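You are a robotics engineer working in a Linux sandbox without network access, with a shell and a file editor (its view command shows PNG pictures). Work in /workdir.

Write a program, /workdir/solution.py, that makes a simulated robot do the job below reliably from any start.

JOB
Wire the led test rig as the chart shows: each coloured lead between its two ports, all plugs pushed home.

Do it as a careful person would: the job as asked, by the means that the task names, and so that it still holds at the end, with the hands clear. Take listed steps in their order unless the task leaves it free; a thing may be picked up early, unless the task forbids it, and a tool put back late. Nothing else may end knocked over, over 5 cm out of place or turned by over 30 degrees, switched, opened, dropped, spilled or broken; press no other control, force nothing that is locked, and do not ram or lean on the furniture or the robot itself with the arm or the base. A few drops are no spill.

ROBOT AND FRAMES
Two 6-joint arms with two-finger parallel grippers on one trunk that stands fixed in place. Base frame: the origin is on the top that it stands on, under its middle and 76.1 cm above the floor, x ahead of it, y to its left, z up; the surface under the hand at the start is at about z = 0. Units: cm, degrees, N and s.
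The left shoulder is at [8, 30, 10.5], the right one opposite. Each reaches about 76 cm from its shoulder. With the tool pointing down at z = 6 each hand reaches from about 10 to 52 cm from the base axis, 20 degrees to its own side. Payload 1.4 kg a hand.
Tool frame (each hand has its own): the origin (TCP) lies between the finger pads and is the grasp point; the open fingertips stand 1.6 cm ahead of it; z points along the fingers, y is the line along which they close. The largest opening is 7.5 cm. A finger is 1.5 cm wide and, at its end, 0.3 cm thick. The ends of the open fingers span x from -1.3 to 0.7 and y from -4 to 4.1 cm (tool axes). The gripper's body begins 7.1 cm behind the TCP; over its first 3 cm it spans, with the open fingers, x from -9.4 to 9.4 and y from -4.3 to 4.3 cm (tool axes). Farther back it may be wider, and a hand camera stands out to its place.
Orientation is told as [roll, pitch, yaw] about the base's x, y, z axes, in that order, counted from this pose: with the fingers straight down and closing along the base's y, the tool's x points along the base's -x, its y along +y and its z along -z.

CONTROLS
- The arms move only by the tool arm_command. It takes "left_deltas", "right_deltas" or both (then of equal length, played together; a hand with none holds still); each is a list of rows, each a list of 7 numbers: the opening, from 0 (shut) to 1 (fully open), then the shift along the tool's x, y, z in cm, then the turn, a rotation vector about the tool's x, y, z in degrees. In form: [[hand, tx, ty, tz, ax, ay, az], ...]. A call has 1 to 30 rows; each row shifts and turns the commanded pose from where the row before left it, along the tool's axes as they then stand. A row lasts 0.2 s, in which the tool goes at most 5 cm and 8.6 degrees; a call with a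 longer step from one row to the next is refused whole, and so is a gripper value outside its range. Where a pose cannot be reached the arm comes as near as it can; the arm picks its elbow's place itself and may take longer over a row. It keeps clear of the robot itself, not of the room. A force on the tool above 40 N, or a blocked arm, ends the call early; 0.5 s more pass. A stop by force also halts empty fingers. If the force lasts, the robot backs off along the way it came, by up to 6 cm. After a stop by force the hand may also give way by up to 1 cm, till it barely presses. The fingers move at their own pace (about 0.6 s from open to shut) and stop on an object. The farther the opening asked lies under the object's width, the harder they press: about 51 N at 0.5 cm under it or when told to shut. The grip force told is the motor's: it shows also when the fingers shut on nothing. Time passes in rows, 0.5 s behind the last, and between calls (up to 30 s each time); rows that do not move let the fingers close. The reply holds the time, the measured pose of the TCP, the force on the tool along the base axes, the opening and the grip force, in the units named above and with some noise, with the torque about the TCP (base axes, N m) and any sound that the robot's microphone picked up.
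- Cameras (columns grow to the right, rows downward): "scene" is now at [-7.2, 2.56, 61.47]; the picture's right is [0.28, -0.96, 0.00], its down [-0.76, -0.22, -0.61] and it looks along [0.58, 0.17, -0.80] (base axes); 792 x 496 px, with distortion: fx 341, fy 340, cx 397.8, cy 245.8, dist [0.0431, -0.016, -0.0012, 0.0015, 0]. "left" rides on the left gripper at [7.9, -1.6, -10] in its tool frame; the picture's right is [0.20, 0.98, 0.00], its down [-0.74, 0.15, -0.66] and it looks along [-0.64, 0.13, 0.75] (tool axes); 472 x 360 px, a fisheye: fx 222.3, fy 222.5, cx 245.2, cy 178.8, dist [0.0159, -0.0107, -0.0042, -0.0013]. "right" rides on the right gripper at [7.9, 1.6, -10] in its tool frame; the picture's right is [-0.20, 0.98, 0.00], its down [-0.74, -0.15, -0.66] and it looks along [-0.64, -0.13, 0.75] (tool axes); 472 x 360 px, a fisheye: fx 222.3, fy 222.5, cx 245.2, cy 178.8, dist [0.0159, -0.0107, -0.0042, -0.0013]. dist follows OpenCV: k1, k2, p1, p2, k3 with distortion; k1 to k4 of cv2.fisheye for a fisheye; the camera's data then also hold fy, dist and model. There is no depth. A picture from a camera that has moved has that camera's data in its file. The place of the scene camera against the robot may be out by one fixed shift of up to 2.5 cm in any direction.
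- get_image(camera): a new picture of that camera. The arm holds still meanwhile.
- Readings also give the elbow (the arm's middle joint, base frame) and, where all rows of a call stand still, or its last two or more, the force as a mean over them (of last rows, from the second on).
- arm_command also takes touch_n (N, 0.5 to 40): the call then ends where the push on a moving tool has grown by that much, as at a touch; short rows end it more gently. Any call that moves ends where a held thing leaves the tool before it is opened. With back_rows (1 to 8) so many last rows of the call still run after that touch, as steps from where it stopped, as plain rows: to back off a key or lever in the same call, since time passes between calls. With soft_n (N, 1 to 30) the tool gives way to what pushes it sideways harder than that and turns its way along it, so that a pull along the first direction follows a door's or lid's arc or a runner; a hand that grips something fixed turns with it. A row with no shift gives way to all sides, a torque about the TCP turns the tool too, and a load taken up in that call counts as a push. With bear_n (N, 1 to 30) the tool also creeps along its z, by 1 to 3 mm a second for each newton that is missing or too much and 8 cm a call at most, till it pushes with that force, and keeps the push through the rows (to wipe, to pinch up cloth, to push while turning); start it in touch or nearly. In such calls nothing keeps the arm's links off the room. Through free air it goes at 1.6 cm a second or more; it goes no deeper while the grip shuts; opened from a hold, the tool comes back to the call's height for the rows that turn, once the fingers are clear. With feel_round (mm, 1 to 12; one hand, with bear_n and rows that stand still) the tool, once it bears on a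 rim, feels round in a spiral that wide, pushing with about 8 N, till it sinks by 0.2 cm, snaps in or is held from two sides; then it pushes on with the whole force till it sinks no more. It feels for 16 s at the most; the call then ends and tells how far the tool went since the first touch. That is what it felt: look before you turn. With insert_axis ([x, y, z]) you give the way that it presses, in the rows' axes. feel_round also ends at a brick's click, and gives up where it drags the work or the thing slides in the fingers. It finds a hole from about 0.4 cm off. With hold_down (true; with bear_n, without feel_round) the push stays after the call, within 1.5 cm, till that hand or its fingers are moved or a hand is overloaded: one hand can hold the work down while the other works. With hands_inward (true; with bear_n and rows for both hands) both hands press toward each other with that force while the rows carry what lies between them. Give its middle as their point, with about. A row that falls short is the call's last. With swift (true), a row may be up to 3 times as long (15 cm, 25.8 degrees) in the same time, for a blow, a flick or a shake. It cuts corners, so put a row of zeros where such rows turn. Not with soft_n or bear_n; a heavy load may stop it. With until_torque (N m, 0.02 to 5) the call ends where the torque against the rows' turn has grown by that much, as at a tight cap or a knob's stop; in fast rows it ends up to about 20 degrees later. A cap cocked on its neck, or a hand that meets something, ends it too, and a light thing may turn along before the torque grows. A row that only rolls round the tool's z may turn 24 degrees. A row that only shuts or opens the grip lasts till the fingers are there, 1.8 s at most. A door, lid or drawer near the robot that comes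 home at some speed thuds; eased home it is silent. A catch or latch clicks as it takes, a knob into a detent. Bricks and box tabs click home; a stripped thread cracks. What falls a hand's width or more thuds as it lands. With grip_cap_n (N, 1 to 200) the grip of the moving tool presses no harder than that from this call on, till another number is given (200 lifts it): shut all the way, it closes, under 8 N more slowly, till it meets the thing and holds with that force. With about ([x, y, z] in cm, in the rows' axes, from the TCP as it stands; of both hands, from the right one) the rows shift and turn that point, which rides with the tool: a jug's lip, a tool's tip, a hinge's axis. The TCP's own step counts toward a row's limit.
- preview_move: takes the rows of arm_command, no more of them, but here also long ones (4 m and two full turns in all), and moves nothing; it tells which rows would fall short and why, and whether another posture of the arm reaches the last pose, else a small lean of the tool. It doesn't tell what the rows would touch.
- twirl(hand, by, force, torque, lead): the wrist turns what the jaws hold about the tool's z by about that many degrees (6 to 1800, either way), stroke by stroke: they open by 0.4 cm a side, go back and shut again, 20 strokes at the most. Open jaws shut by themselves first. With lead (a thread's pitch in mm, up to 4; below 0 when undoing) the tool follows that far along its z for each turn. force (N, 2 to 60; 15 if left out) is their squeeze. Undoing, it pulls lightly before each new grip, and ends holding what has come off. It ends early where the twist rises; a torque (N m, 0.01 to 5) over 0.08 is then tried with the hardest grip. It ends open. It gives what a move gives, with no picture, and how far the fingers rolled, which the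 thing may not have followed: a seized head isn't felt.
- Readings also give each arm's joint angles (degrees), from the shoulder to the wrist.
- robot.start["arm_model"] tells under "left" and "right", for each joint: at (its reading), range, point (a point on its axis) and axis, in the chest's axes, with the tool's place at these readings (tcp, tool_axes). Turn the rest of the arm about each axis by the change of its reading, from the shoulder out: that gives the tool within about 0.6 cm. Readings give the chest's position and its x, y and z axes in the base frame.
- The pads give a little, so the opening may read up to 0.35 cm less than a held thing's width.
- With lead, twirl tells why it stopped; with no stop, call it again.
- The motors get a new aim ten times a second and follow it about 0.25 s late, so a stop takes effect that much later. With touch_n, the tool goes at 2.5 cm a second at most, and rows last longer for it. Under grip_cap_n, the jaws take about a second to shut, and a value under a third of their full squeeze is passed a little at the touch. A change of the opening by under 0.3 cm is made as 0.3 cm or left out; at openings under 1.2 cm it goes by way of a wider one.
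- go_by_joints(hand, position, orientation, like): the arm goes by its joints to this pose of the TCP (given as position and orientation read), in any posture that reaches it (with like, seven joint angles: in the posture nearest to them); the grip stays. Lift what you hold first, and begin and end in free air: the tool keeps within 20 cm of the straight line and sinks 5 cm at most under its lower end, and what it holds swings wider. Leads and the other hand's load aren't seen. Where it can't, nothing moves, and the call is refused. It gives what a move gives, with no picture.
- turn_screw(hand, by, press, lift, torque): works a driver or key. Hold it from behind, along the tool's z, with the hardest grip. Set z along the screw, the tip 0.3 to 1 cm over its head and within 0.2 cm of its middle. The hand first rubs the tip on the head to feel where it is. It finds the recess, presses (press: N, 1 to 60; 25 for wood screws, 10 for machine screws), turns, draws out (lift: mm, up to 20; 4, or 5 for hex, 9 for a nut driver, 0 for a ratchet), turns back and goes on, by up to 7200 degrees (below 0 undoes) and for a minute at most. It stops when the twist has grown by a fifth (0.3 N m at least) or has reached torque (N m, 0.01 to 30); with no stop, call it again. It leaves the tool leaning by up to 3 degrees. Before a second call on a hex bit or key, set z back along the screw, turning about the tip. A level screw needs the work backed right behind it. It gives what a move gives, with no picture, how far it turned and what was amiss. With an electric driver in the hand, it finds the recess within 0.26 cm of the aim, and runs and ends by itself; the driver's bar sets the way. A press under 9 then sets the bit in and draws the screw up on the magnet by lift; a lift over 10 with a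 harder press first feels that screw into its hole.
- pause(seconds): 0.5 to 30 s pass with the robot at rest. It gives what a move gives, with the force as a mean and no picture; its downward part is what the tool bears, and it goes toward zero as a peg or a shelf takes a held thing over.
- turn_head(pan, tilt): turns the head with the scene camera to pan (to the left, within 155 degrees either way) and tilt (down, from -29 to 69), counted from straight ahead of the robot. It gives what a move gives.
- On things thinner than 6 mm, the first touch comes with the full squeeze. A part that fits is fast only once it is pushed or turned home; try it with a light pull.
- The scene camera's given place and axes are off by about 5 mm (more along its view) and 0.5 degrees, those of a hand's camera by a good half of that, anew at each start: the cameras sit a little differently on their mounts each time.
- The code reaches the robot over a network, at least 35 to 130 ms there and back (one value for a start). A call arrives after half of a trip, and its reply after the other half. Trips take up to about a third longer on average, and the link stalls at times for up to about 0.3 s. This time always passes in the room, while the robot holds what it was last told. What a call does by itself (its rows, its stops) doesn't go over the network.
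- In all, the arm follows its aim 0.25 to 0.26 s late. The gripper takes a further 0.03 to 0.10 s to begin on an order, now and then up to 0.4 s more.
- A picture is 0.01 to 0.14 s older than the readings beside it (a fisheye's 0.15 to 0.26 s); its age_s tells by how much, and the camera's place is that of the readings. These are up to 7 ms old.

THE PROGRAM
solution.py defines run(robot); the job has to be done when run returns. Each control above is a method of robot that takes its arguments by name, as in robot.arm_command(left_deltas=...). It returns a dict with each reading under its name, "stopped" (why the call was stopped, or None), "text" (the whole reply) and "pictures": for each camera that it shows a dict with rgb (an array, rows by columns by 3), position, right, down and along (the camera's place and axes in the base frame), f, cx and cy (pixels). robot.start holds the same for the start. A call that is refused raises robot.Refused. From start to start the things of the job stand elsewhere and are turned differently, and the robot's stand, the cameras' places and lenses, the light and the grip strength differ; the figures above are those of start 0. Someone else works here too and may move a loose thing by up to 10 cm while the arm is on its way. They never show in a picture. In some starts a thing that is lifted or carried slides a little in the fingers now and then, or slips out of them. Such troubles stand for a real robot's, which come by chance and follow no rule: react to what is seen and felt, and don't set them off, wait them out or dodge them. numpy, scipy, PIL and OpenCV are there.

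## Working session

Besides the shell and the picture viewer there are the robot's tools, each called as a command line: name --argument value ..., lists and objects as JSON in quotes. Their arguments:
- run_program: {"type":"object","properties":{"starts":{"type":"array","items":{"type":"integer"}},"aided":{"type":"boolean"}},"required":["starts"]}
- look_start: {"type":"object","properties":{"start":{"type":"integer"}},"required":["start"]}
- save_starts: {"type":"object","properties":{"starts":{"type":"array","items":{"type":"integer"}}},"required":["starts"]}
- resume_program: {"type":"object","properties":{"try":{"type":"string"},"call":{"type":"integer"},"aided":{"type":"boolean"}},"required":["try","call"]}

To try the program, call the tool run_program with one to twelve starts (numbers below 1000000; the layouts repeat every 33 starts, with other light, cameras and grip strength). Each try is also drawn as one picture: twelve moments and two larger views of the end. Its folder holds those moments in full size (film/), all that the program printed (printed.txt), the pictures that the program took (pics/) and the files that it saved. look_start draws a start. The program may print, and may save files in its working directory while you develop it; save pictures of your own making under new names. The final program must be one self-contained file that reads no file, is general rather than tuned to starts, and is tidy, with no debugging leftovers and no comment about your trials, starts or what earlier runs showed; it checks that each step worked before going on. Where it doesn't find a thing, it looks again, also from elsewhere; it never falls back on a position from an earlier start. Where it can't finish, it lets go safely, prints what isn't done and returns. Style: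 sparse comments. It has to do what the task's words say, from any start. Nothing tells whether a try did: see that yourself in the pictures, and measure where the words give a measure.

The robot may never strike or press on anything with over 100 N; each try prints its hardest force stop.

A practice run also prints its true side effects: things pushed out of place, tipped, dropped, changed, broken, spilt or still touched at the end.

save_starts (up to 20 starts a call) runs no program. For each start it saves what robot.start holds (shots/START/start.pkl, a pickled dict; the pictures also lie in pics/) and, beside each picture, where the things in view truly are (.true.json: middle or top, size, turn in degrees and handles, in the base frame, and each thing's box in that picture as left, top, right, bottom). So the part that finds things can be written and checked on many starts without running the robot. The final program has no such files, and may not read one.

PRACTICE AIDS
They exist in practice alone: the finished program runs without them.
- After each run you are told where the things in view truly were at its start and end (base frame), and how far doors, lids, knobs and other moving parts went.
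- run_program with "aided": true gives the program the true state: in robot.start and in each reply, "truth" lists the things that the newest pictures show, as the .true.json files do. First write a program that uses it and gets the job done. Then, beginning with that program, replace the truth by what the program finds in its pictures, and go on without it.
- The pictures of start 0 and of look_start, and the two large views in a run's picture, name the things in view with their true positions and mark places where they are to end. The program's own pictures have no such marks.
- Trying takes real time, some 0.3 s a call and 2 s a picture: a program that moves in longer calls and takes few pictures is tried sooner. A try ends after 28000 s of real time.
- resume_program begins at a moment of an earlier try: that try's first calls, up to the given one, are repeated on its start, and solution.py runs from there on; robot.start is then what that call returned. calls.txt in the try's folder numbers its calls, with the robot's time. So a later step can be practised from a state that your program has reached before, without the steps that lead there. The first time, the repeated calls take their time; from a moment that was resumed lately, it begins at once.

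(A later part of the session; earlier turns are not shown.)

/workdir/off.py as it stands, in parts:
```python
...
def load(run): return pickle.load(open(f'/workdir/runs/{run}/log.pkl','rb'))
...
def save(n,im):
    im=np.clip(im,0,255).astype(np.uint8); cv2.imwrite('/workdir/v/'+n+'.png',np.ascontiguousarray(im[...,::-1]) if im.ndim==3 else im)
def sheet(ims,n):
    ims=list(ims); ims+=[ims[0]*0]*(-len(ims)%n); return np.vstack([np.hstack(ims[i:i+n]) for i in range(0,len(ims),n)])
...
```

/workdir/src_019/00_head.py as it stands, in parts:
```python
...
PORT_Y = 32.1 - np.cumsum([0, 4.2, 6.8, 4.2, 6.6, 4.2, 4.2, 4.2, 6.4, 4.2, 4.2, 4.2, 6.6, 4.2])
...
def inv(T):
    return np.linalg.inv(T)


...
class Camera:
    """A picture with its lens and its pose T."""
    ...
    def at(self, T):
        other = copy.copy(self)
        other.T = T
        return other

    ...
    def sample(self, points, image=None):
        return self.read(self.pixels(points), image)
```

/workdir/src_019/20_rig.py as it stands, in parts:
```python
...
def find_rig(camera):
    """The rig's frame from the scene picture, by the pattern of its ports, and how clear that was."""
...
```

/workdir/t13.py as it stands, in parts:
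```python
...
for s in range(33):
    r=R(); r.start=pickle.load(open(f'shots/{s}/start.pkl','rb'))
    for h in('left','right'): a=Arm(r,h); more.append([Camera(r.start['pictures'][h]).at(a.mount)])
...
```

```bash
cd /workdir && cat src/60_job* && cat s.py sv.py hv.py
```

```text
class Job:
    CLEAR, FAINT, CROWDED = 0.6, 0.3, 0.3

    def __init__(self, robot):
        self.robot, self.face = Link(robot), Face()
        self.arms = [Arm(self.robot, side) for side in ("left", "right")]
        self.filled, self.home, self.doubtful = set(), set(), []
        self.tries, self.presses, self.failed, self.unseen = collections.Counter(), collections.Counter(), [], []
        self.pops, self.last_port = 0, 0

    def picture(self):
        return Camera(self.robot.get_image(camera="scene")["pictures"]["scene"])

    def survey(self):
        for arm in self.arms:
            arm.move(tool_frame([39, arm.sign * 29.5, 16], 8), tool_frame([34, arm.sign * 31, 18], 20), PARKED[arm.side])
            arm.sync()
        self.robot.turn_head(pan=0, tilt=50)
        camera = self.picture()
        rig = find_rig(camera)[0]
        camera = camera.at(inv(rig) @ camera.T)
        self.eye = self.face.align(camera, camera.T, np.array([1.5, 1.5, 1.5, 0.4, 0.4, 0.4]))[0].T
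        self.hands, cameras = [Fitter(arm, rig, self.face, self.filled) for arm in self.arms], []
        spread = np.array([1.5, 1.2, 1.2, 3.5, 3, 3])
        for hand in self.hands:
            views = []
            for y in (8, 25):
                hand.go(frame([-8, hand.arm.sign * y, 12.5], turn([0, -20, 0])))
                guess = hand.snap()
                camera, _, marks = self.face.align(search_ports(guess, spread), guess.T, spread, reaches=(0.6, 0.4, 0.3))
                views.append((camera, hand.arm.q))
            hand.seat([camera for camera, _ in views])
            for camera, q in views:
                hand.correct(camera, q)
                cameras.append(camera)
            hand.park()
        self.face.learn(cameras)

    @staticmethod
    def near(places, colour, point):
        return sum(other == colour and np.linalg.norm(place[:2] - point[:2]) < 1.5 for other, place in places)

    def loose(self, view, colour, least):
        """The plugs of this lead that are in no port and show at least so clearly."""
        found = [(clear - 0.25 * self.near(self.unseen, colour, plug), plug) for plug, clear in view.find_plugs(colour)
                 if not any(hand.hides(view.eye, plug[:3]) for hand in self.hands)]
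        found.sort(key=lambda f: -f[0])
        note("loose", colour, *[np.r_[p[[0, 1, 3]], c] for c, p in found[:3]], cam=view.camera)
        return [plug for clear, plug in found if clear > least][:len(set(CHART[colour]) - self.filled)]

    def search(self, colour):
        """Looks for a plug of this lead with the hands' cameras, from along the row of boxes."""
        middle = PORT_Y[list(CHART[colour])].mean()
        for y in sorted((-33, -20, -7, 7, 20, 33), key=lambda y: abs(y - middle)):
            pose = frame([-11, y, 13], turn([0, 15, 0]))
            hand = max(self.hands, key=lambda hand: hand.reaches(pose))
            hand.go(pose)
            view = View(hand.look())
            hand.park()
            plugs = [plug for plug in self.loose(view, colour, self.CLEAR) if abs(plug[1] - y) < 12]
            note("search", colour, y, len(plugs))
            if plugs:
                return plugs[0]
        return None

    def choose(self, view):
        """The next plug with its colour and its port; a lead is finished before another is begun."""
        free = {colour: sorted(set(ports) - self.filled) for colour, ports in CHART.items()}
        left = [colour for colour in CHART if free[colour] and self.tries[colour] < 14]
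        if not left:
            return None
        turns = min(self.tries[colour] // 7 for colour in left)
        ends = {colour: self.loose(view, colour, self.CLEAR) for colour in left if self.tries[colour] // 7 == turns}
        begun = [colour for colour in ends if len(free[colour]) == 1]
        whole = {colour: plugs for colour, plugs in ends.items() if len(plugs) == 2}
        if whole and not begun:
            return plan(whole, [colour for colour in CHART if not free[colour]])
        colour = (begun or list(ends))[0]
        plug = (ends[colour] or [self.search(colour)])[0]
        if plug is None:
            plug = (self.loose(view, colour, self.FAINT) or [None])[0]
        return colour, plug, None if plug is None else min(free[colour], key=lambda port: abs(PORT_Y[port] - plug[1]))

    def hand_for(self, low, *goals):
        """The hand that best reaches down to this pose and on to the goals, if there is room for it."""
        if clearance(low @ inv(Hand.LEVEL), self.filled) < 0.3:
            return None
        ease = [hand.reaches(low, raised(low, 10), *goals) for hand in self.hands]
        return self.hands[int(np.argmax(ease))] if max(ease) > 3 else None

    def spot_for(self, hand, end, piece, length, skew, port):
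        """The cost and the hand's pose at the best place to which it can draw the plug, best one with the port in reach."""
        best = (np.inf, None)
        for cost, spot, there in sorted(end.spots(piece, length), key=lambda spot: spot[0]):
            if cost >= best[0]:
                break
            low = over(there, 0, flip(skew))
            if clearance(low @ inv(Hand.LEVEL), self.filled) > 0.3 and hand.reaches(low) > 3:
                cost += 0 if self.hand_for(over(spot), over(seated(port))) else 0.5
                best = min(best, (cost, low), key=lambda way: way[0])
        return best

    def way_to_fetch(self, end, port):
        grasps = [(cost + 0.6 * self.near(self.failed, end.colour, piece), length, piece, skew) for cost, length, piece, skew in end.grasps()]
        best, tried = (np.inf, None), set()
        for cost, length, piece, skew in sorted(grasps, key=lambda grasp: grasp[0]):
            hand = cost < best[0] and (length, flip(skew)) not in tried and self.hand_for(over(piece, 0, skew))
            if hand:
                tried.add((length, flip(skew)))
                more, low = self.spot_for(hand, end, piece, length, skew, port)
                best = min(best, (cost + more, (hand, piece, length, skew, low)), key=lambda way: way[0])
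        note("cost", best[0])
        return best[1]

    def fetch(self, end, hand, piece, length, skew, low):
        """Draws a plug into the open, by its body or by a free piece of its cable."""
        note("tug", end.colour, end.plug, apply(low, GRIP), length, skew, end.crowd(end.plug), path=end.path)
        self.failed.append((end.colour, piece))
        seen = (hand.sight_cable if length else hand.sight_plug)(end.colour, piece, skew)
        if seen is None:
            self.unseen.append((end.colour, end.plug))
        elif (hand.take_cable if length else hand.take_plug)(seen, skew):
            if hand.carry(hand.pose @ frame([-1.5 if abs(skew) < 90 else 0, 0, 1])):
                hand.put(low)
        hand.leave()

    def wire(self, hand, end, skew, port):
        note("wire", end.colour, end.plug, end.crowd(end.plug, skew), port)
        self.failed.append((end.colour, end.plug))
        plug = hand.sight_plug(end.colour, end.plug, skew)
        if plug is None:
            self.unseen.append((end.colour, end.plug))
        elif hand.take_plug(plug, skew):
            covered = end.crowd(np.r_[along_plug(plug[None], [2])[0, 0], plug[3:]]) > self.CROWDED
            here, back = hand.pose, 3.5 if covered else 2
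            lifted = here @ frame([1 - back, 0, 0.3]), here @ frame([-back, 0, 1.5]), here @ frame([-back, 0, 6.5])
            if hand.carry(*lifted, hand.at_port(port, -2, z=3.5), hand.at_port(port, -2, z=0.3)):
                home, inside = hand.insert(port)
                self.record(port, home, inside)
                if not inside:
                    self.lay_down(hand, end.view, port)
            elif hand.holds():
                hand.go(raised(hand.pose, lifted[-1][2, 3] - hand.pose[2, 3]), *lifted[::-1], pace=2)
        hand.leave()

    def lay_down(self, hand, view, port):
        """Backs away from the port with the plug and lays it on a free place near it."""
        if hand.holds():
            hand.go(frame([-4.5, 0, 0]) @ hand.pose, pace=1)
            plug = flat(seated(port)) - [6, 0, 0, 0, 0]
            low = self.spot_for(hand, LooseEnd(view, PORT_COLOUR[port], plug, self.filled), plug, 0, 0, port)[1]
            hand.put(over(plug) if low is None else low)

    def record(self, port, home, inside):
        for ports, member in ((self.home, home), (self.filled, inside)):
            (ports.add if member else ports.discard)(port)

    def press(self, view, port):
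        """Pushes a plug home with a new grip; one that still won't go is drawn out again."""
        note("press", PORT_COLOUR[port], port)
        hand, was_home = max(self.hands, key=lambda hand: hand.reaches(over(seated(port)))), port in self.home
        self.presses[port] += not was_home
        home, inside = hand.press(port), hand.holds()
        if was_home and (home or not inside):
            self.pops += 1
        if inside and not (home or was_home) and self.presses[port] % 2 == 0:
            inside = False
            self.lay_down(hand, view, port)
        self.record(port, inside and (home or was_home), inside)
        hand.leave()

    def shown(self, view, port):
        return view.shows(PORT_COLOUR[port], along_plug(seated(port)[None], [-0.8, -0.3, 0.2])).mean()

    def suspect(self, view):
        """A port whose plug isn't known to be home: it hasn't snapped in, or a plug was heard popping out."""
        pops = self.robot.sounds.count("pop")
        if pops > self.pops and not self.doubtful:
            self.doubtful = sorted(self.home, key=lambda port: (self.shown(view, port) > 0.48, abs(port - self.last_port)))
        if pops <= self.pops:
            self.doubtful = []
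        if len(self.doubtful) == 1:
            self.pops = pops
        return self.doubtful.pop(0) if self.doubtful else min(self.filled - self.home, default=None)

    def step(self):
        view = View(self.picture().at(self.eye))
        note("shown", np.array([self.shown(view, port) for port in range(14)]), sorted(self.filled), cam=view.camera)
        port = self.suspect(view)
        if port is not None:
            self.press(view, port)
            return True
        choice = self.choose(view)
        if choice is None:
            return False
        colour, plug, self.last_port = choice
        self.tries[colour] += 1 if plug is not None else 4
        if plug is None:
            self.last_port = 0
            return True
        end, port = LooseEnd(view, colour, plug, self.filled), self.last_port
        fetched = sum(other == colour for other, _ in self.failed[-3:]) == 3 and self.tries[colour] % 2
        for skew in (0, 20, -20):
            hand = self.hand_for(over(plug, 0, skew), over(seated(port)))
            if hand and (fetched or end.crowd(plug, skew) < self.CROWDED and not self.near(self.failed, colour, plug)):
                self.wire(hand, end, skew, port)
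                break
        else:
            way = self.way_to_fetch(end, port)
            if way:
                self.fetch(end, *way)
        return True
import sys,re,glob
# one line per action: s.py run [bad]
def nums(t): return [float(x) for x in re.findall(r'-?\d+\.?\d*',t)]
for run in sys.argv[1].split(','):
  for f in sorted(glob.glob(f'runs/{run}*/notes.txt' if '_' not in run else f'runs/{run}/notes.txt')):
    print('==',f.split('/')[1],end=''); bad=len(sys.argv)>2; rows=[]; pops='0'
    for l in open(f):
        w=l.split(); n,tag=w[0],w[2]; br=re.findall(r'\[(.*?)\]',l)
        if tag in('wire','press','tug'):
            v=nums(br[0]) if br else None; r=f"{n} {tag} {w[3][:3]}"+(f" ({v[0]:.0f},{v[1]:.0f},{v[3]:.0f})" if v else '')
            if tag=='tug': t=nums(br[1]); r+=f">({t[0]:.0f},{t[1]:.0f}) s{float(w[-3]):.0f} k{w[-2]} cr{w[-1]}"
            else: r+=f">{w[-1]}"+(f" cr{w[-2]}" if tag=='wire' and float(w[-2])>.3 else '')
            rows.append(r)
        elif tag in('no','search','why'): rows.append(n+' '+' '.join(w[2:]))
        elif not rows: continue
        elif tag in('pick','cable'):
            c=nums(l.split(']')[1])
            if c[0]<.25: rows[-1]+=f" c{c[0]:.2f}"
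        elif tag=='shut':
            x=nums(l.split(']')[1])[0]; g=nums(br[0])
            if not 1.1<x<1.2 or not .3<g[0]<1.4 or not -1.35<g[2]<-.8: rows[-1]+=f" W{x} g{g[0]},{g[2]}"
        elif tag=='carry' and w[3]!='None': rows[-1]+=' SNAG'
        elif tag.startswith('stroke'): v=nums(br[0])
        elif tag=='felt': rows[-1]+=' s' if w[3]=='True' else f" S({v[1]:.1f},{v[2]:.1f})"
        elif tag.startswith('push'): last=tag[4:]
        elif tag=='lead': snap=w[-1]=='True'
        elif tag=='eased': rows[-1]+=f" {last}{'!' if snap else '?'}"
        elif tag=='filled' and w[4]!=pops: pops=w[4]; rows[-1]+=' POP'
    ok=[r for r in rows if re.search(r'>\d+ s \d+!$',r)]
    print(' clean',len(ok),'of',len(rows),'t',w[1])
    for r in rows:
        if not bad or r not in ok: print(' ',r)
from off import *
# rectified scene views: sv.py run:n,n,n run:a-b ...  (nearest scene picture to each call number; 9999 = last); zoomed round the action
ims=[]; k=.11
for a in sys.argv[1:]:
    run,ns=a.split(':'); S,L=load(run); sc=shots(L,'scene'); eye=[e['more']['cam'] for e,c in sc if 'cam' in e.get('more',{})][0]; y0=0
    if '-' in ns: lo,hi=map(int,ns.split('-')); pick=[s for s in sc if lo<=s[0]['n']<=hi]
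    else: pick=[min(sc,key=lambda s:abs(s[0]['n']-int(n))) for n in ns.split(',')]
    for i,(e,c) in enumerate(pick):
        acts=[(f,a) for f in L[e['n']-1:e['n']+30] for a in f.get('notes',[]) if a[0] in('wire','tug','press')][:1]
        if acts and (i==0 or '-' not in ns): a=acts[0][1]; y0=PORT_Y[a[2]] if a[0]=='press' else a[2][1]
        y,x=np.meshgrid(np.arange(y0+20,y0-20-1e-6,-k)[:363],np.arange(6,-23,-k)); im=c.at(eye).sample(np.dstack([x,y,0*x+.4]))
        im=np.ascontiguousarray(255*np.clip(im/np.percentile(im,97),0,1)**.8); px=lambda p:(int((y0+20-p[1])/k),int((6-p[0])/k)); t=''
        for f,a in acts:
            t=f"{a[0]} {a[1]} {a[-1] if a[0]!='tug' else ''}"
            if a[0]!='press': cv2.circle(im,px(a[2]),14,(255,0,255),1)
            if a[0]=='tug': cv2.arrowedLine(im,px(f['more']['path'][int(round(a[4]/STEP))]),px(a[3]),(0,200,200),1)
        cv2.putText(im,f"{run[9:]}:{e['n']} "+t,(5,257),0,.5,(0,0,0),2); ims.append(im)
save('b',sheet(ims,4))
from off import *
# hand pictures by call number: hv.py run:n,n,n run:n ...
ims=[]
for a in sys.argv[1:]:
    run,ns=a.split(':'); S,L=load(run)
    for n in map(int,ns.split(',')):
        e,c=min(shots(L),key=lambda s:abs(s[0]['n']-n))
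        im=c.rgb[::-1,::-1] if c.fisheye else cv2.resize(c.rgb[170:400,190:600],(472,265))
        im=np.ascontiguousarray(np.pad(im,((0,360-im.shape[0]),(0,0),(0,0))))
        cv2.putText(im,f"{run[9:]}:{e['n']} "+' '.join(str(x) for a in e.get('notes',[])[:1] for x in a[:3] if isinstance(x,(str,int))),(5,20),0,.6,(255,255,0),2); ims.append(im)
save('b',sheet(ims,3))
```

```bash
cd /workdir && cat off.py t24.py t23.py a16.py a19.py && ls runs && python3 s.py 019 bad
```

```text
import glob,pickle,types,sys
src=''.join(open(f).read() for f in sorted(glob.glob('/workdir/src/*.py')))
exec(compile(src,'sol','exec'))
np.set_printoptions(precision=2, suppress=True, linewidth=200)
def load(run): return pickle.load(open(f'/workdir/runs/{run}/log.pkl','rb'))
def shots(L,side=None,tag=None): return [(e,Camera(p)) for e in L if e['name']=='get_image' for k,p in e['r']['pictures'].items() if (side in(None,k)) and (tag is None or e['tag'].startswith(tag))]
def save(n,im):
    im=np.clip(im,0,255).astype(np.uint8); cv2.imwrite('/workdir/v/'+n+'.png',np.ascontiguousarray(im[...,::-1]) if im.ndim==3 else im)
def sheet(ims,n):
    ims=list(ims); ims+=[ims[0]*0]*(-len(ims)%n); return np.vstack([np.hstack(ims[i:i+n]) for i in range(0,len(ims),n)])
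def crop(rgb,u,v,r=70,s=3): return cv2.resize(cv2.getRectSubPix(np.clip(rgb,0,255).astype(np.uint8),(2*r,2*r),(float(u),float(v))),None,fx=s,fy=s,interpolation=cv2.INTER_CUBIC)
SP=np.array([1.5,1.2,1.2,3,3,3])
def survey(L,its=2):
    rig,_=find_rig(shots(L,'scene')[0][1]); F=Face()
    pri=[c.at(inv(rig)@c.T) for e,c in shots(L,None,'survey')]
    cams=[F.align(search_ports(c,SP),c.T,SP,reaches=(.6,.4,.3))[0] for c in pri]
    return rig,F,pri,cams
def tplugs(truth): return [(t['name'].split()[0],np.r_[t['centre'],t.get('yaw_deg',t.get('yaw',0))+90,0]) for t in truth if 'plug' in t['name']]
def draw(im,cam,plug,s=1,off=(0,0),col=(255,0,255)):
    P,_=outline(cam.T[:3,3],plug[None])
    for u in cam.pixels(P[0]): cv2.circle(im,tuple(int(v) for v in ((u-off+.5)*s-.5).round()),1,col,-1)
def plugcrop(cam,plug,r=35,s=4,extra=()):
    u=cam.pixels(plug[:3]).round(); im=crop(cam.rgb,u[0]-.5,u[1]-.5,r,s)
    for p in extra: draw(im,cam,p,s,u-r,(0,255,255))
    draw(im,cam,plug,s,u-r); return im[::-1,::-1] if cam.fisheye else im
def data():
    D=pickle.load(open('/workdir/v/D.pkl','rb'))
    for d in D:
        c=Camera.__new__(Camera); c.__dict__=d['cam']; c.rgb=c.rgb.astype(np.float32); d['cam']=c
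    return D
def truth_near(d,p):
    """true plug (rig z, rise) nearest to rig point p"""
    P=apply(d['read']@inv(d['cam'].T),p)
    t=min(d['truth'],key=lambda t:np.linalg.norm(np.array(t['centre'])[:2]-P[:2]))
    if np.linalg.norm(np.array(t['centre'])[:2]-P[:2])>3.5: return None
    return np.r_[t['centre'],t['yaw']+90,t.get('tilt',90)-90]
from off import *
import time
# offline decisions on logged scene pictures
notes=[]
import off; off.note=lambda *a,**k: notes.append(a)
class R:
    def __init__(s,S): s.start=S
for a in sys.argv[1:]:
    run,ns=a.split(':'); S,L=load(run); sc=shots(L,'scene'); eye=[e['more']['cam'] for e,c in sc if 'cam' in e.get('more',{})][0]
    rig=find_rig(sc[0][1])[0]
    for n in ns.split(','):
        e,c=min(sc,key=lambda s:abs(s[0]['n']-int(n))); V=View(c.at(eye)); J=Job(R(S)); J.hands=[Fitter(a,rig,J.face,J.filled) for a in J.arms]
        for a in J.arms: a.q=a.solve(PARKED[a.side],a.zero)
        sh=np.array([J.shown(V,p) for p in range(14)]); print(run,e['n']); J.filled|=set(np.flatnonzero(sh>.48).tolist()); J.search=lambda c:None
        t=time.time(); ch=J.choose(V); print('  choice',ch,'%.1f'%(time.time()-t))
        for col in CHART:
            for p in J.loose(V,col,.6):
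                E=LooseEnd(V,col,p,J.filled); cr=E.crowd(p); o=f"  {col} {p[[0,1,3]].round()} {cr:.2f}"
                if cr>.3:
                    t=time.time(); port=[q for q in CHART[col] if q not in J.filled][0]
                    w=J.way_to_fetch(E,port)
                    if w: h,piece,length,skew,low=w; o+=f" tug s{length:.1f} skew{skew} cost{notes[-1][1]:.2f} at{piece[[0,1,3]].round()} to{apply(low,GRIP)[:2].round()} t{time.time()-t:.1f}"
                    print(o)
from off import *
# tracer and things map on logged scene pictures: t23.py run:n ...
ims=[]
for a in sys.argv[1:]:
    run,ns=a.split(':'); S,L=load(run); sc=shots(L,'scene'); eye=[e['more']['cam'] for e,c in sc if 'cam' in e.get('more',{})][0]
    for n in ns.split(','):
        e,c=min(sc,key=lambda s:abs(s[0]['n']-int(n))); c=c.at(eye); V=View(c); k=.12
        y,x=np.meshgrid(np.arange(46,-42,-k),np.arange(5,-29,-k)); P=np.dstack([x,y,0*x+.25]); im=c.sample(P)
        im=np.ascontiguousarray(255*np.clip(im/np.percentile(im,97),0,1)**.8)
        th=np.dstack([255-255*np.clip(c.sample(P,V.things(CHART)),0,1)]*3)
        for col in CHART:
            for p,cl in V.find_plugs(col)[:2]:
                if cl<.4: continue
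                for q in V.trace(col,p): cv2.circle(im,(int((46-q[1])/k+.5),int((5-q[0])/k+.5)),1,(255,0,255) if cl>.6 else (0,255,255),-1)
                cv2.putText(th,'%s%.2f'%(col[0],cl),(int((46-p[1])/k)-15,int((5-p[0])/k)),0,.4,(255,0,0),1)
        ims+=[im,th]
save('b',sheet(ims,2))
from off import *
D=pickle.load(open('v/sc.pkl','rb')); tr=[];fa=[]
for d in D:
    for col,F in d['F'].items():
        k=2-(d['sh'][list(CHART[col])]>.48).sum(); F=[f for f in F if not(col=='black' and (abs(f[0][1])>42 or f[0][0]<-20 or f[0][1]<0))]
        T=[t for t in d['truth'] if t['name']==col+' test plug' and t['centre'][2]<3]
        for i,(p,c) in enumerate(F):
            if T:
                P=apply(d['rig'],p[:3]); t=min(T,key=lambda t:np.linalg.norm(np.array(t['centre'])[:2]-P[:2])); ok=np.linalg.norm(np.array(t['centre'])[:2]-P[:2])<3
                if ok and i<k:
                    tr.append(c); dh=(p[3]-t['yaw']-90+180)%360-180
                    if abs(dh)>25 or c<.75: print('T',d['run'],d['n'],col,p[[0,1,3]].round(),'%.2f'%c,'dh%.0f'%dh)
                else:
                    fa.append(c)
                    if c>.7: print('F',d['run'],d['n'],col,p[[0,1,3]].round(),'%.2f'%c,i,k)
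print(np.percentile(tr,[1,5,25,50]),np.percentile(fa,[50,90,99]),len(tr),len(fa))
from off import *
# per feel: last aim, touch, end (estimate), true tip error, true tilt
A=[]
for d in sorted(sum([glob.glob(f'runs/{r}*') for r in sys.argv[1].split(',')],[])):
    S,L=load(d[5:]); N=[(e['n'],a) for e in L for a in e.get('notes',[])]
    oy=None
    for i,(n,a) in enumerate(N):
        if a[0]=='shut': g=a[1]; k=0
        if a[0]=='aim': aim=a
        if a[0]=='touch': t=a; st=[]
        if a[0].startswith('stroke'): st.append(a)
        if a[0]=='felt':
            k+=1; tr=t[6]; A.append((a[1],k,aim[3],t[3],st[-1][3],len(st),float(st[-1][0][6:])))
            if not a[1] or len(sys.argv)>2:
                e='' if tr is None else 'truez %.2f tilt %.0f'%(tr[2]-4+3*np.sin(np.radians(tr[4]-90)),tr[4]-90)
                print(d[9:],n,t[1][:3],t[2],k,a[1],'g',g[[0,2]],'aim',aim[3],'touch',t[3],'end',st[-1][3],e)
F=[a for a in A if a[1]==1]; print(len(F),np.mean([a[0] for a in F]))
for i,nm in((2,'aim'),(3,'touch'),(4,'end')): X=np.array([a[i] for a in F if a[0]]); print(nm,X.mean(0),X.std(0))
print(np.bincount([a[5] for a in F if a[0]]))
002_start1
004_start0
005_start0
006_start0
007_start0
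008_start0
009_start0
009_start1
009_start2
010_start0
010_start14
010_start19
010_start23
010_start30
010_start7
011_start0
011_start23
011_start30
011_start7
012_start0
012_start23
012_start30
012_start7
013_start0
013_start13
013_start30
013_start7
014_start0
014_start13
014_start18
014_start21
014_start30
014_start7
015_start0
015_start7
016_start0
016_start13
016_start18
016_start30
016_start4
016_start7
017_start7
018_start0
018_start13
019_start0
019_start13
019_start18
019_start30
019_start4
019_start7
== 019_start0 clean 12 of 28 t t1072
  53 tug red (-3,22,-24)>(-9,19) s2 k-25 cr0.6
  69 tug red (-3,21,-11)>(-20,16) s8 k0 cr0.6 SNAG
  83 tug red (-3,21,-8)>(-17,14) s10 k0 cr0.6 SNAG
  97 tug red (-3,21,0)>(-19,13) s9 k0 cr0.6
  112 tug red (-3,22,-13)>(-18,18) s8 k0 cr0.6
  126 tug red (-3,22,-24)>(-19,18) s10 k0 cr0.6
  140 wire pur (-5,-29,13)>13 S(-0.4,-0.5) S(-0.2,-0.7) s 12!
  424 tug ora (-3,13,-4)>(-8,13) s2 k0 cr0.41
  438 tug ora (-3,13,-7)>(-11,14) s4 k0 cr0.6
  524 tug yel (-10,-5,30)>(-15,-6) s2 k-45 cr0.4
  613 tug bla (-4,24,-6)>(-16,30) s10 k0 cr0.6
  629 tug bla (-6,24,-16)>(-12,27) s4 k0 cr0.6
  681 tug red (-3,22,-20)>(-20,19) s6 k45 cr0.6 c0.00
  688 tug red (-3,22,-20)>(-13,18) s4 k0 cr0.6
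  703 tug red (-2,22,-48)>(-12,34) s4 k25 cr0.6
  718 wire red (-5,31,-11)>0 cr0.41 s 12!
== 019_start13 clean 11 of 20 t t966
  266 wire gre (-10,-18,43)>8 c0.24 S(-0.1,-0.6) S(-0.0,-0.8) s 12!
  336 tug blu (-10,1,2)>(-17,1) s4 k0 cr0.38
  352 tug blu (-12,2,1)>(-17,2) s2 k0 cr0.05
  368 tug blu (-14,2,4)>(-20,2) s3 k0 cr0.07
  382 tug blu (-16,2,9)>(-22,1) s3 k0 cr0.08
  505 wire bla (-4,30,45)>1 W1.16 g1.37,-0.78 s 12? s 32?
  555 press bla>1 32?
  574 press bla>1 17!
  590 wire pur (-7,-29,-5)>11 S(-0.1,-0.8) S(-0.0,-0.8) s 12!
== 019_start18 clean 12 of 45 t t1307
  298 wire bla (-16,37,66)>5 W1.15 g1.32,-0.79 s 22!
  333 tug bla (-13,24,70)>(-17,18) s2 k0 cr0.6
  415 tug yel (-5,-6,28)>(-16,-9) s6 k-45 cr0.52
  431 tug yel (-10,-5,34)>(-14,-7) s2 k0 cr0.52
  446 tug yel (-9,-5,32)>(-16,-9) s4 k0 cr0.48
  497 tug gre (-17,-20,1)>(-22,-18) s4 k0 cr0.6
  551 tug gre (-13,-20,-68)>(-10,-19) s0 k0 cr0.33
  572 wire gre (-10,-18,-20)>8 c0.23 W0.0 g-0.01,-2.37
  591 wire gre (-10,-17,-32)>8 W1.15 g1.32,-0.67 s 32?
  625 press gre>8 W0.0 g0.6,-0.92
  639 wire gre (-4,-10,26)>8 c0.19 s 32?
  677 press gre>8 W0.0 g0.68,-0.68
  694 search green -20 1
  694 tug gre (-3,-10,-172)>(-15,-13) s0 k180 cr0.56 c0.21 c0.13 W0.0 g0.83,-1.21
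  716 search green -20 0
  720 search green -7 0
  724 search green -33 0
  728 search green 7 0
  732 search green 20 0
  736 search green 33 0
  736 tug gre (-3,-12,-14)>(-9,-9) s2 k0 cr0.6 c0.04
  747 search green -20 0
  751 search green -7 0
  755 search green -33 0
  759 search green 7 0
  763 search green 20 0
  767 search green 33 0
  767 wire gre (-7,-20,-67)>8 cr0.39 c0.14 c0.09
  776 tug gre (-5,-11,-5)>(-6,-8) s0 k-20 cr0.6 c0.18
  796 wire gre (-7,-9,-8)>8 cr0.38 c0.19 S(-0.1,-0.3) s 32?
  849 press gre>8 W0.0 g0.79,-0.73
  861 tug gre (-4,-9,-29)>(-10,-4) s0 k0 cr0.27
  880 wire gre (-9,-8,9)>8 cr0.6 c0.19 c0.19 S(-0.0,-0.4) s 32?
== 019_start30 clean 12 of 25 t t896
  270 search black 20 0
  274 search black 7 0
  278 search black 33 0
  282 search black -7 0
  286 search black -20 0
  290 search black -33 0
  290 tug bla (-3,28,35)>(-9,26) s3 k0 cr0.53
  337 wire gre (-15,-22,14)>12 s 12? s 17!
  525 search blue -7 1
  525 tug blu (-4,-4,16)>(-10,-5) s3 k0 cr0.42
  539 wire blu (-4,-8,-19)>10 W0.96 g0.6,-1.95
  556 tug blu (-4,-7,-16)>(-9,-7) s2 k0 cr0.23
  570 wire blu (-4,-7,-15)>10 W1.22 g1.04,-1.28 S(0.0,-0.5) S(0.1,-0.6) S(0.2,-0.9) s 17!
== 019_start4 clean 11 of 35 t t1216
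  265 tug blu (-5,-8,-16)>(-19,-1) s10 k0 cr0.6
  281 tug blu (-10,-6,-23)>(-18,-1) s6 k0 cr0.6
  295 tug blu (-13,-5,-36)>(-20,0) s6 k0 cr0.55
  309 wire blu (-17,-4,-64)>10 cr0.31 s 6!
  376 wire bla (-4,31,52)>5 W0.0 g0.59,-1.83
  393 tug bla (-4,31,57)>(-14,25) s9 k0 cr0.26
  407 tug bla (-3,31,60)>(-10,29) s4 k0 cr0.46
  427 search black 20 0
  431 search black 7 0
  435 search black 33 1
  435 tug bla (-4,31,-157)>(-10,30) s0 k180 cr0.6 c0.20 c0.17 W0.06 g1.28,-1.29
  453 tug bla (-2,31,50)>(-13,26) s8 k0 cr0.6
  467 tug bla (-2,32,44)>(-13,28) s7 k0 cr0.6
  591 tug gre (-10,-21,-81)>(-7,-20) s0 k0 cr0.31 c0.15
  612 wire gre (-7,-21,-65)>8 c0.09
  621 tug gre (-7,-21,-65)>(-11,-22) s0 k0 cr0.3 c0.22
  640 wire gre (-10,-22,-40)>8 cr0.32 c0.22 S(0.1,-0.5) S(0.1,-0.7) S(0.1,-0.9) S(-0.2,-0.9)
  723 tug gre (-10,-11,17)>(-12,-8) s0 k-20 cr0.6 W0.0 g-0.34,-1.89
  741 wire gre (-11,-11,32)>8 cr0.57 s 32? POP
  779 press blu>7 32?
  799 press yel>9 W1.2 g0.53,-1.27 27!
  817 press gre>8 W0.0 g0.62,-1.13
  829 tug bla (-2,31,58)>(-10,29) s4 k-25 cr0.6
  845 tug bla (-4,33,63)>(-12,29) s4 k-25 cr0.6
== 019_start7 clean 11 of 61 t t1334
  196 wire gre (-15,-25,-21)>12 W1.03 g0.55,-1.42
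  213 wire gre (-14,-28,-66)>12 S(-0.1,-0.6) S(-0.1,-0.7) s 12!
  409 wire bla (-5,28,5)>5 s 12? s 12!
  526 tug yel (-13,-6,39)>(-20,-16) s7 k0 cr0.45
  540 wire yel (-16,-9,50)>6 s 32?
  574 press yel>6 32?
  595 press yel>6 32? SNAG
  620 search yellow -7 0
  624 search yellow 7 0
  628 search yellow -20 0
  632 search yellow 20 0
  636 search yellow -33 0
  640 search yellow 33 0
  640 wire yel (-16,-6,-101)>6 c0.17 W0.0 g1.32,-1.07
  663 search yellow -7 0
  667 search yellow 7 1
  672 search yellow -7 0
  676 search yellow 7 0
  680 search yellow -20 0
  684 search yellow 20 0
  688 search yellow -33 0
  692 search yellow 33 0
  692 tug yel (-16,-6,-90)>(-16,-4) s2 k0 cr0.02
  712 search yellow -7 0
  716 search yellow 7 0
  720 search yellow -20 0
  724 search yellow 20 0
  728 search yellow -33 0
  732 search yellow 33 0
  732 wire yel (-14,-6,-93)>6 cr0.4 c0.20 W0.07 g0.84,-1.34
  753 search yellow -7 0
  757 search yellow 7 1
  762 search yellow -7 0
  766 search yellow 7 0
  770 search yellow -20 0
  774 search yellow 20 0
  778 search yellow -33 0
  782 search yellow 33 0
  782 wire yel (-14,-3,-55)>6 W0.0 g0.87,-1.1
  804 search yellow -7 0
  808 search yellow 7 0
  812 search yellow -20 0
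  816 search yellow 20 0
  820 search yellow -33 0
  824 search yellow 33 0
  824 tug yel (-14,-6,-91)>(-13,-3) s2 k0 cr0.38
  843 search yellow -7 1
  843 tug yel (-1,3,-163)>(-13,6) s0 k180 cr0.6 c0.23 c0.22 W0.0 g1.94,-2.83
  862 tug yel (-3,1,2)>(-10,1) s2 k0 cr0.31
  875 wire yel (-3,1,2)>6 S(-0.1,-0.7) s 12!
```

View /workdir/start0/pics/000_scene.png

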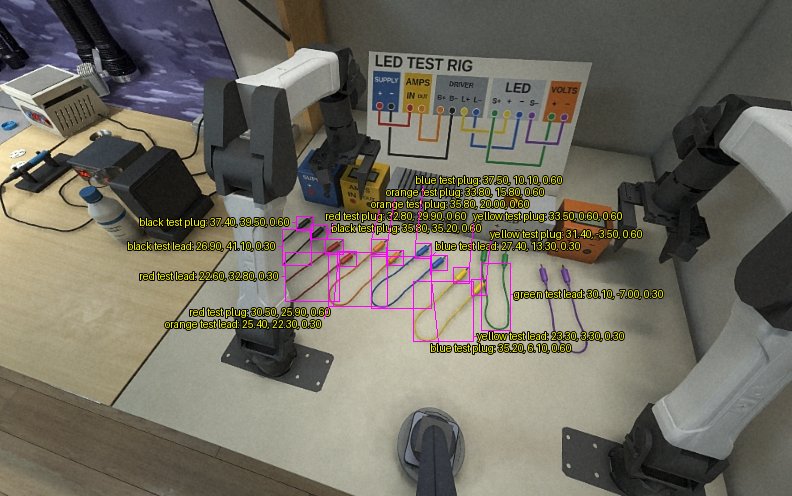

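```bash
cd /workdir && python3 sv.py 019_start0:20,53,126,424,613,9999 019_start4:265,376,453,591,741,9999 && cat a17.py a18.py
```

```text
from off import *
# resting places of B with A seated, and landing data
D=pickle.load(open('v/sc.pkl','rb')); rows=[]
for d0,d in zip(D,D[1:]):
    if d0['run']!=d['run'] or not d0['act'] or d0['act'][0][0]!='wire': continue
    a=d0['act'][0]; col,A,port=a[1],np.array(a[2]),a[-1]
    if (d0['sh'][list(CHART[col])]>.48).sum() or d['sh'][port]<.48 or not d['F'].get(col) or len(d0['F'][col])<2: continue
    B0=max([f[0] for f in d0['F'][col][:2]],key=lambda p:np.linalg.norm(p[:2]-A[:2])); B=d['F'][col][0][0]
    s=np.sign(B0[1]-A[1]); rows.append((s*(A[1]-PORT_Y[port]),A[0],B0[0]-A[0],s*(B0[1]-A[1]),s*B0[3],B[0],s*(B[1]-PORT_Y[port]),s*B[3],s*(B[1]-B0[1]),d['run'][:3],col[:3]))
print('away xA dxB sep h0 | xB lat h  dyB')
for r in sorted(rows): print('%5.1f %4.0f %3.0f %3.0f %4.0f | %4.0f %4.0f %4.0f %4.0f %s %s'%r)
from off import *
D=pickle.load(open('v/sc.pkl','rb')); rows=[]; X=[];Y=[]
N={r:open(f'runs/{r}/notes.txt').read().split('\n') for r in {d['run'] for d in D}}
for d0,d in zip(D,D[1:]):
    if d0['run']!=d['run'] or not d0['act'] or d0['act'][0][0]!='wire': continue
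    a=d0['act'][0]; col,A,port=a[1],np.array(a[2]),a[-1]; fil=np.flatnonzero(d0['sh']>.48)
    if len(fil) and A[0]>-9:
        ys=[A[1]-t*np.sin(np.radians(A[3])) for t in (0,3.5)]
        b=[min(y-PORT_Y[fil],key=abs) for y in ys]
        if min(np.abs(b))<2.2:
            sh=[l for l in N[d['run']] if ' shut ' in l and d0['n']<int(l.split()[0])<d['n']]
            print(d['run'],d0['n'],col[:3],A[[0,1,3]].round(),np.round(b,1),sh[0].split('shut')[1][:42] if sh else None,'in' if d['sh'][port]>.48 else 'NO')
    if (d0['sh'][list(CHART[col])]>.48).sum() or d['sh'][port]<.48 or not d['F'].get(col) or len(d0['F'][col])<2: continue
    B0=max([f[0] for f in d0['F'][col][:2]],key=lambda p:np.linalg.norm(p[:2]-A[:2])); B=d['F'][col][0][0]
    s=np.sign(B0[1]-A[1]); away=s*(A[1]-PORT_Y[port]); ah=-FRONT-A[0]
    if away>-5 and abs(B[3])<120 and abs(B0[3])<60 and abs(B0[1]-A[1])<8 and B[0]>-17.5:
        h0=s*B0[3]; aw=min(away,7); X.append([1,aw,ah,h0,ah*h0/10,ah*aw/10]); Y.append([B[0],s*(B[1]-B0[1]),s*B[3]])
X,Y=np.array(X),np.array(Y)
for cols in ([0,1,2,3],[0,2,4,5]):
    W=np.linalg.lstsq(X[:,cols],Y,rcond=None)[0]; print(W.T,(Y-X[:,cols]@W).std(0))
```

View /workdir/v/b.png

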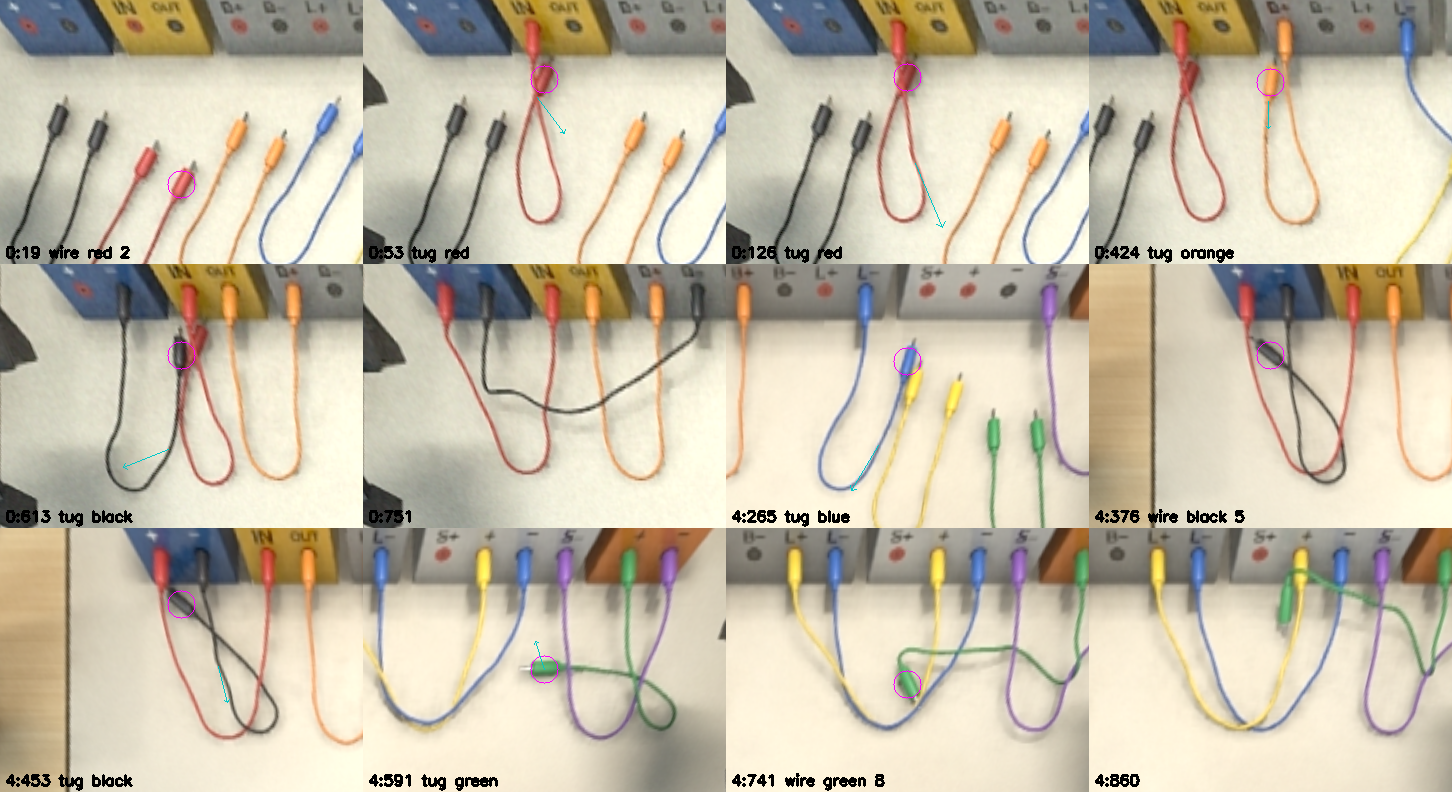

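```bash
cd /workdir && cat > t27.py <<'E'
from off import *
ims=[];k=.2; out={}
for s in range(33):
    S=pickle.load(open(f'shots/{s}/start.pkl','rb')); c=Camera(S['pictures']['scene']); rig=find_rig(c)[0]; c=c.at(inv(rig)@c.T)
    y,x=np.meshgrid(np.arange(44,-44,-k),np.arange(3,-29,-k)); im=c.sample(np.dstack([x,y,0*x+.4]))
    im=np.ascontiguousarray(255*np.clip(im/np.percentile(im,97),0,1)**.8)
    for p in range(14): cv2.circle(im,(int((44-PORT_Y[p])/k),12),2,(255,0,255),-1)
    cv2.putText(im,f"{s} y{rig[1,3]:.0f}",(5,150),0,.5,(0,0,255),2); ims.append(im)
save('b',sheet(ims,4))
E
python3 t27.py
```

```text
(no output)
```

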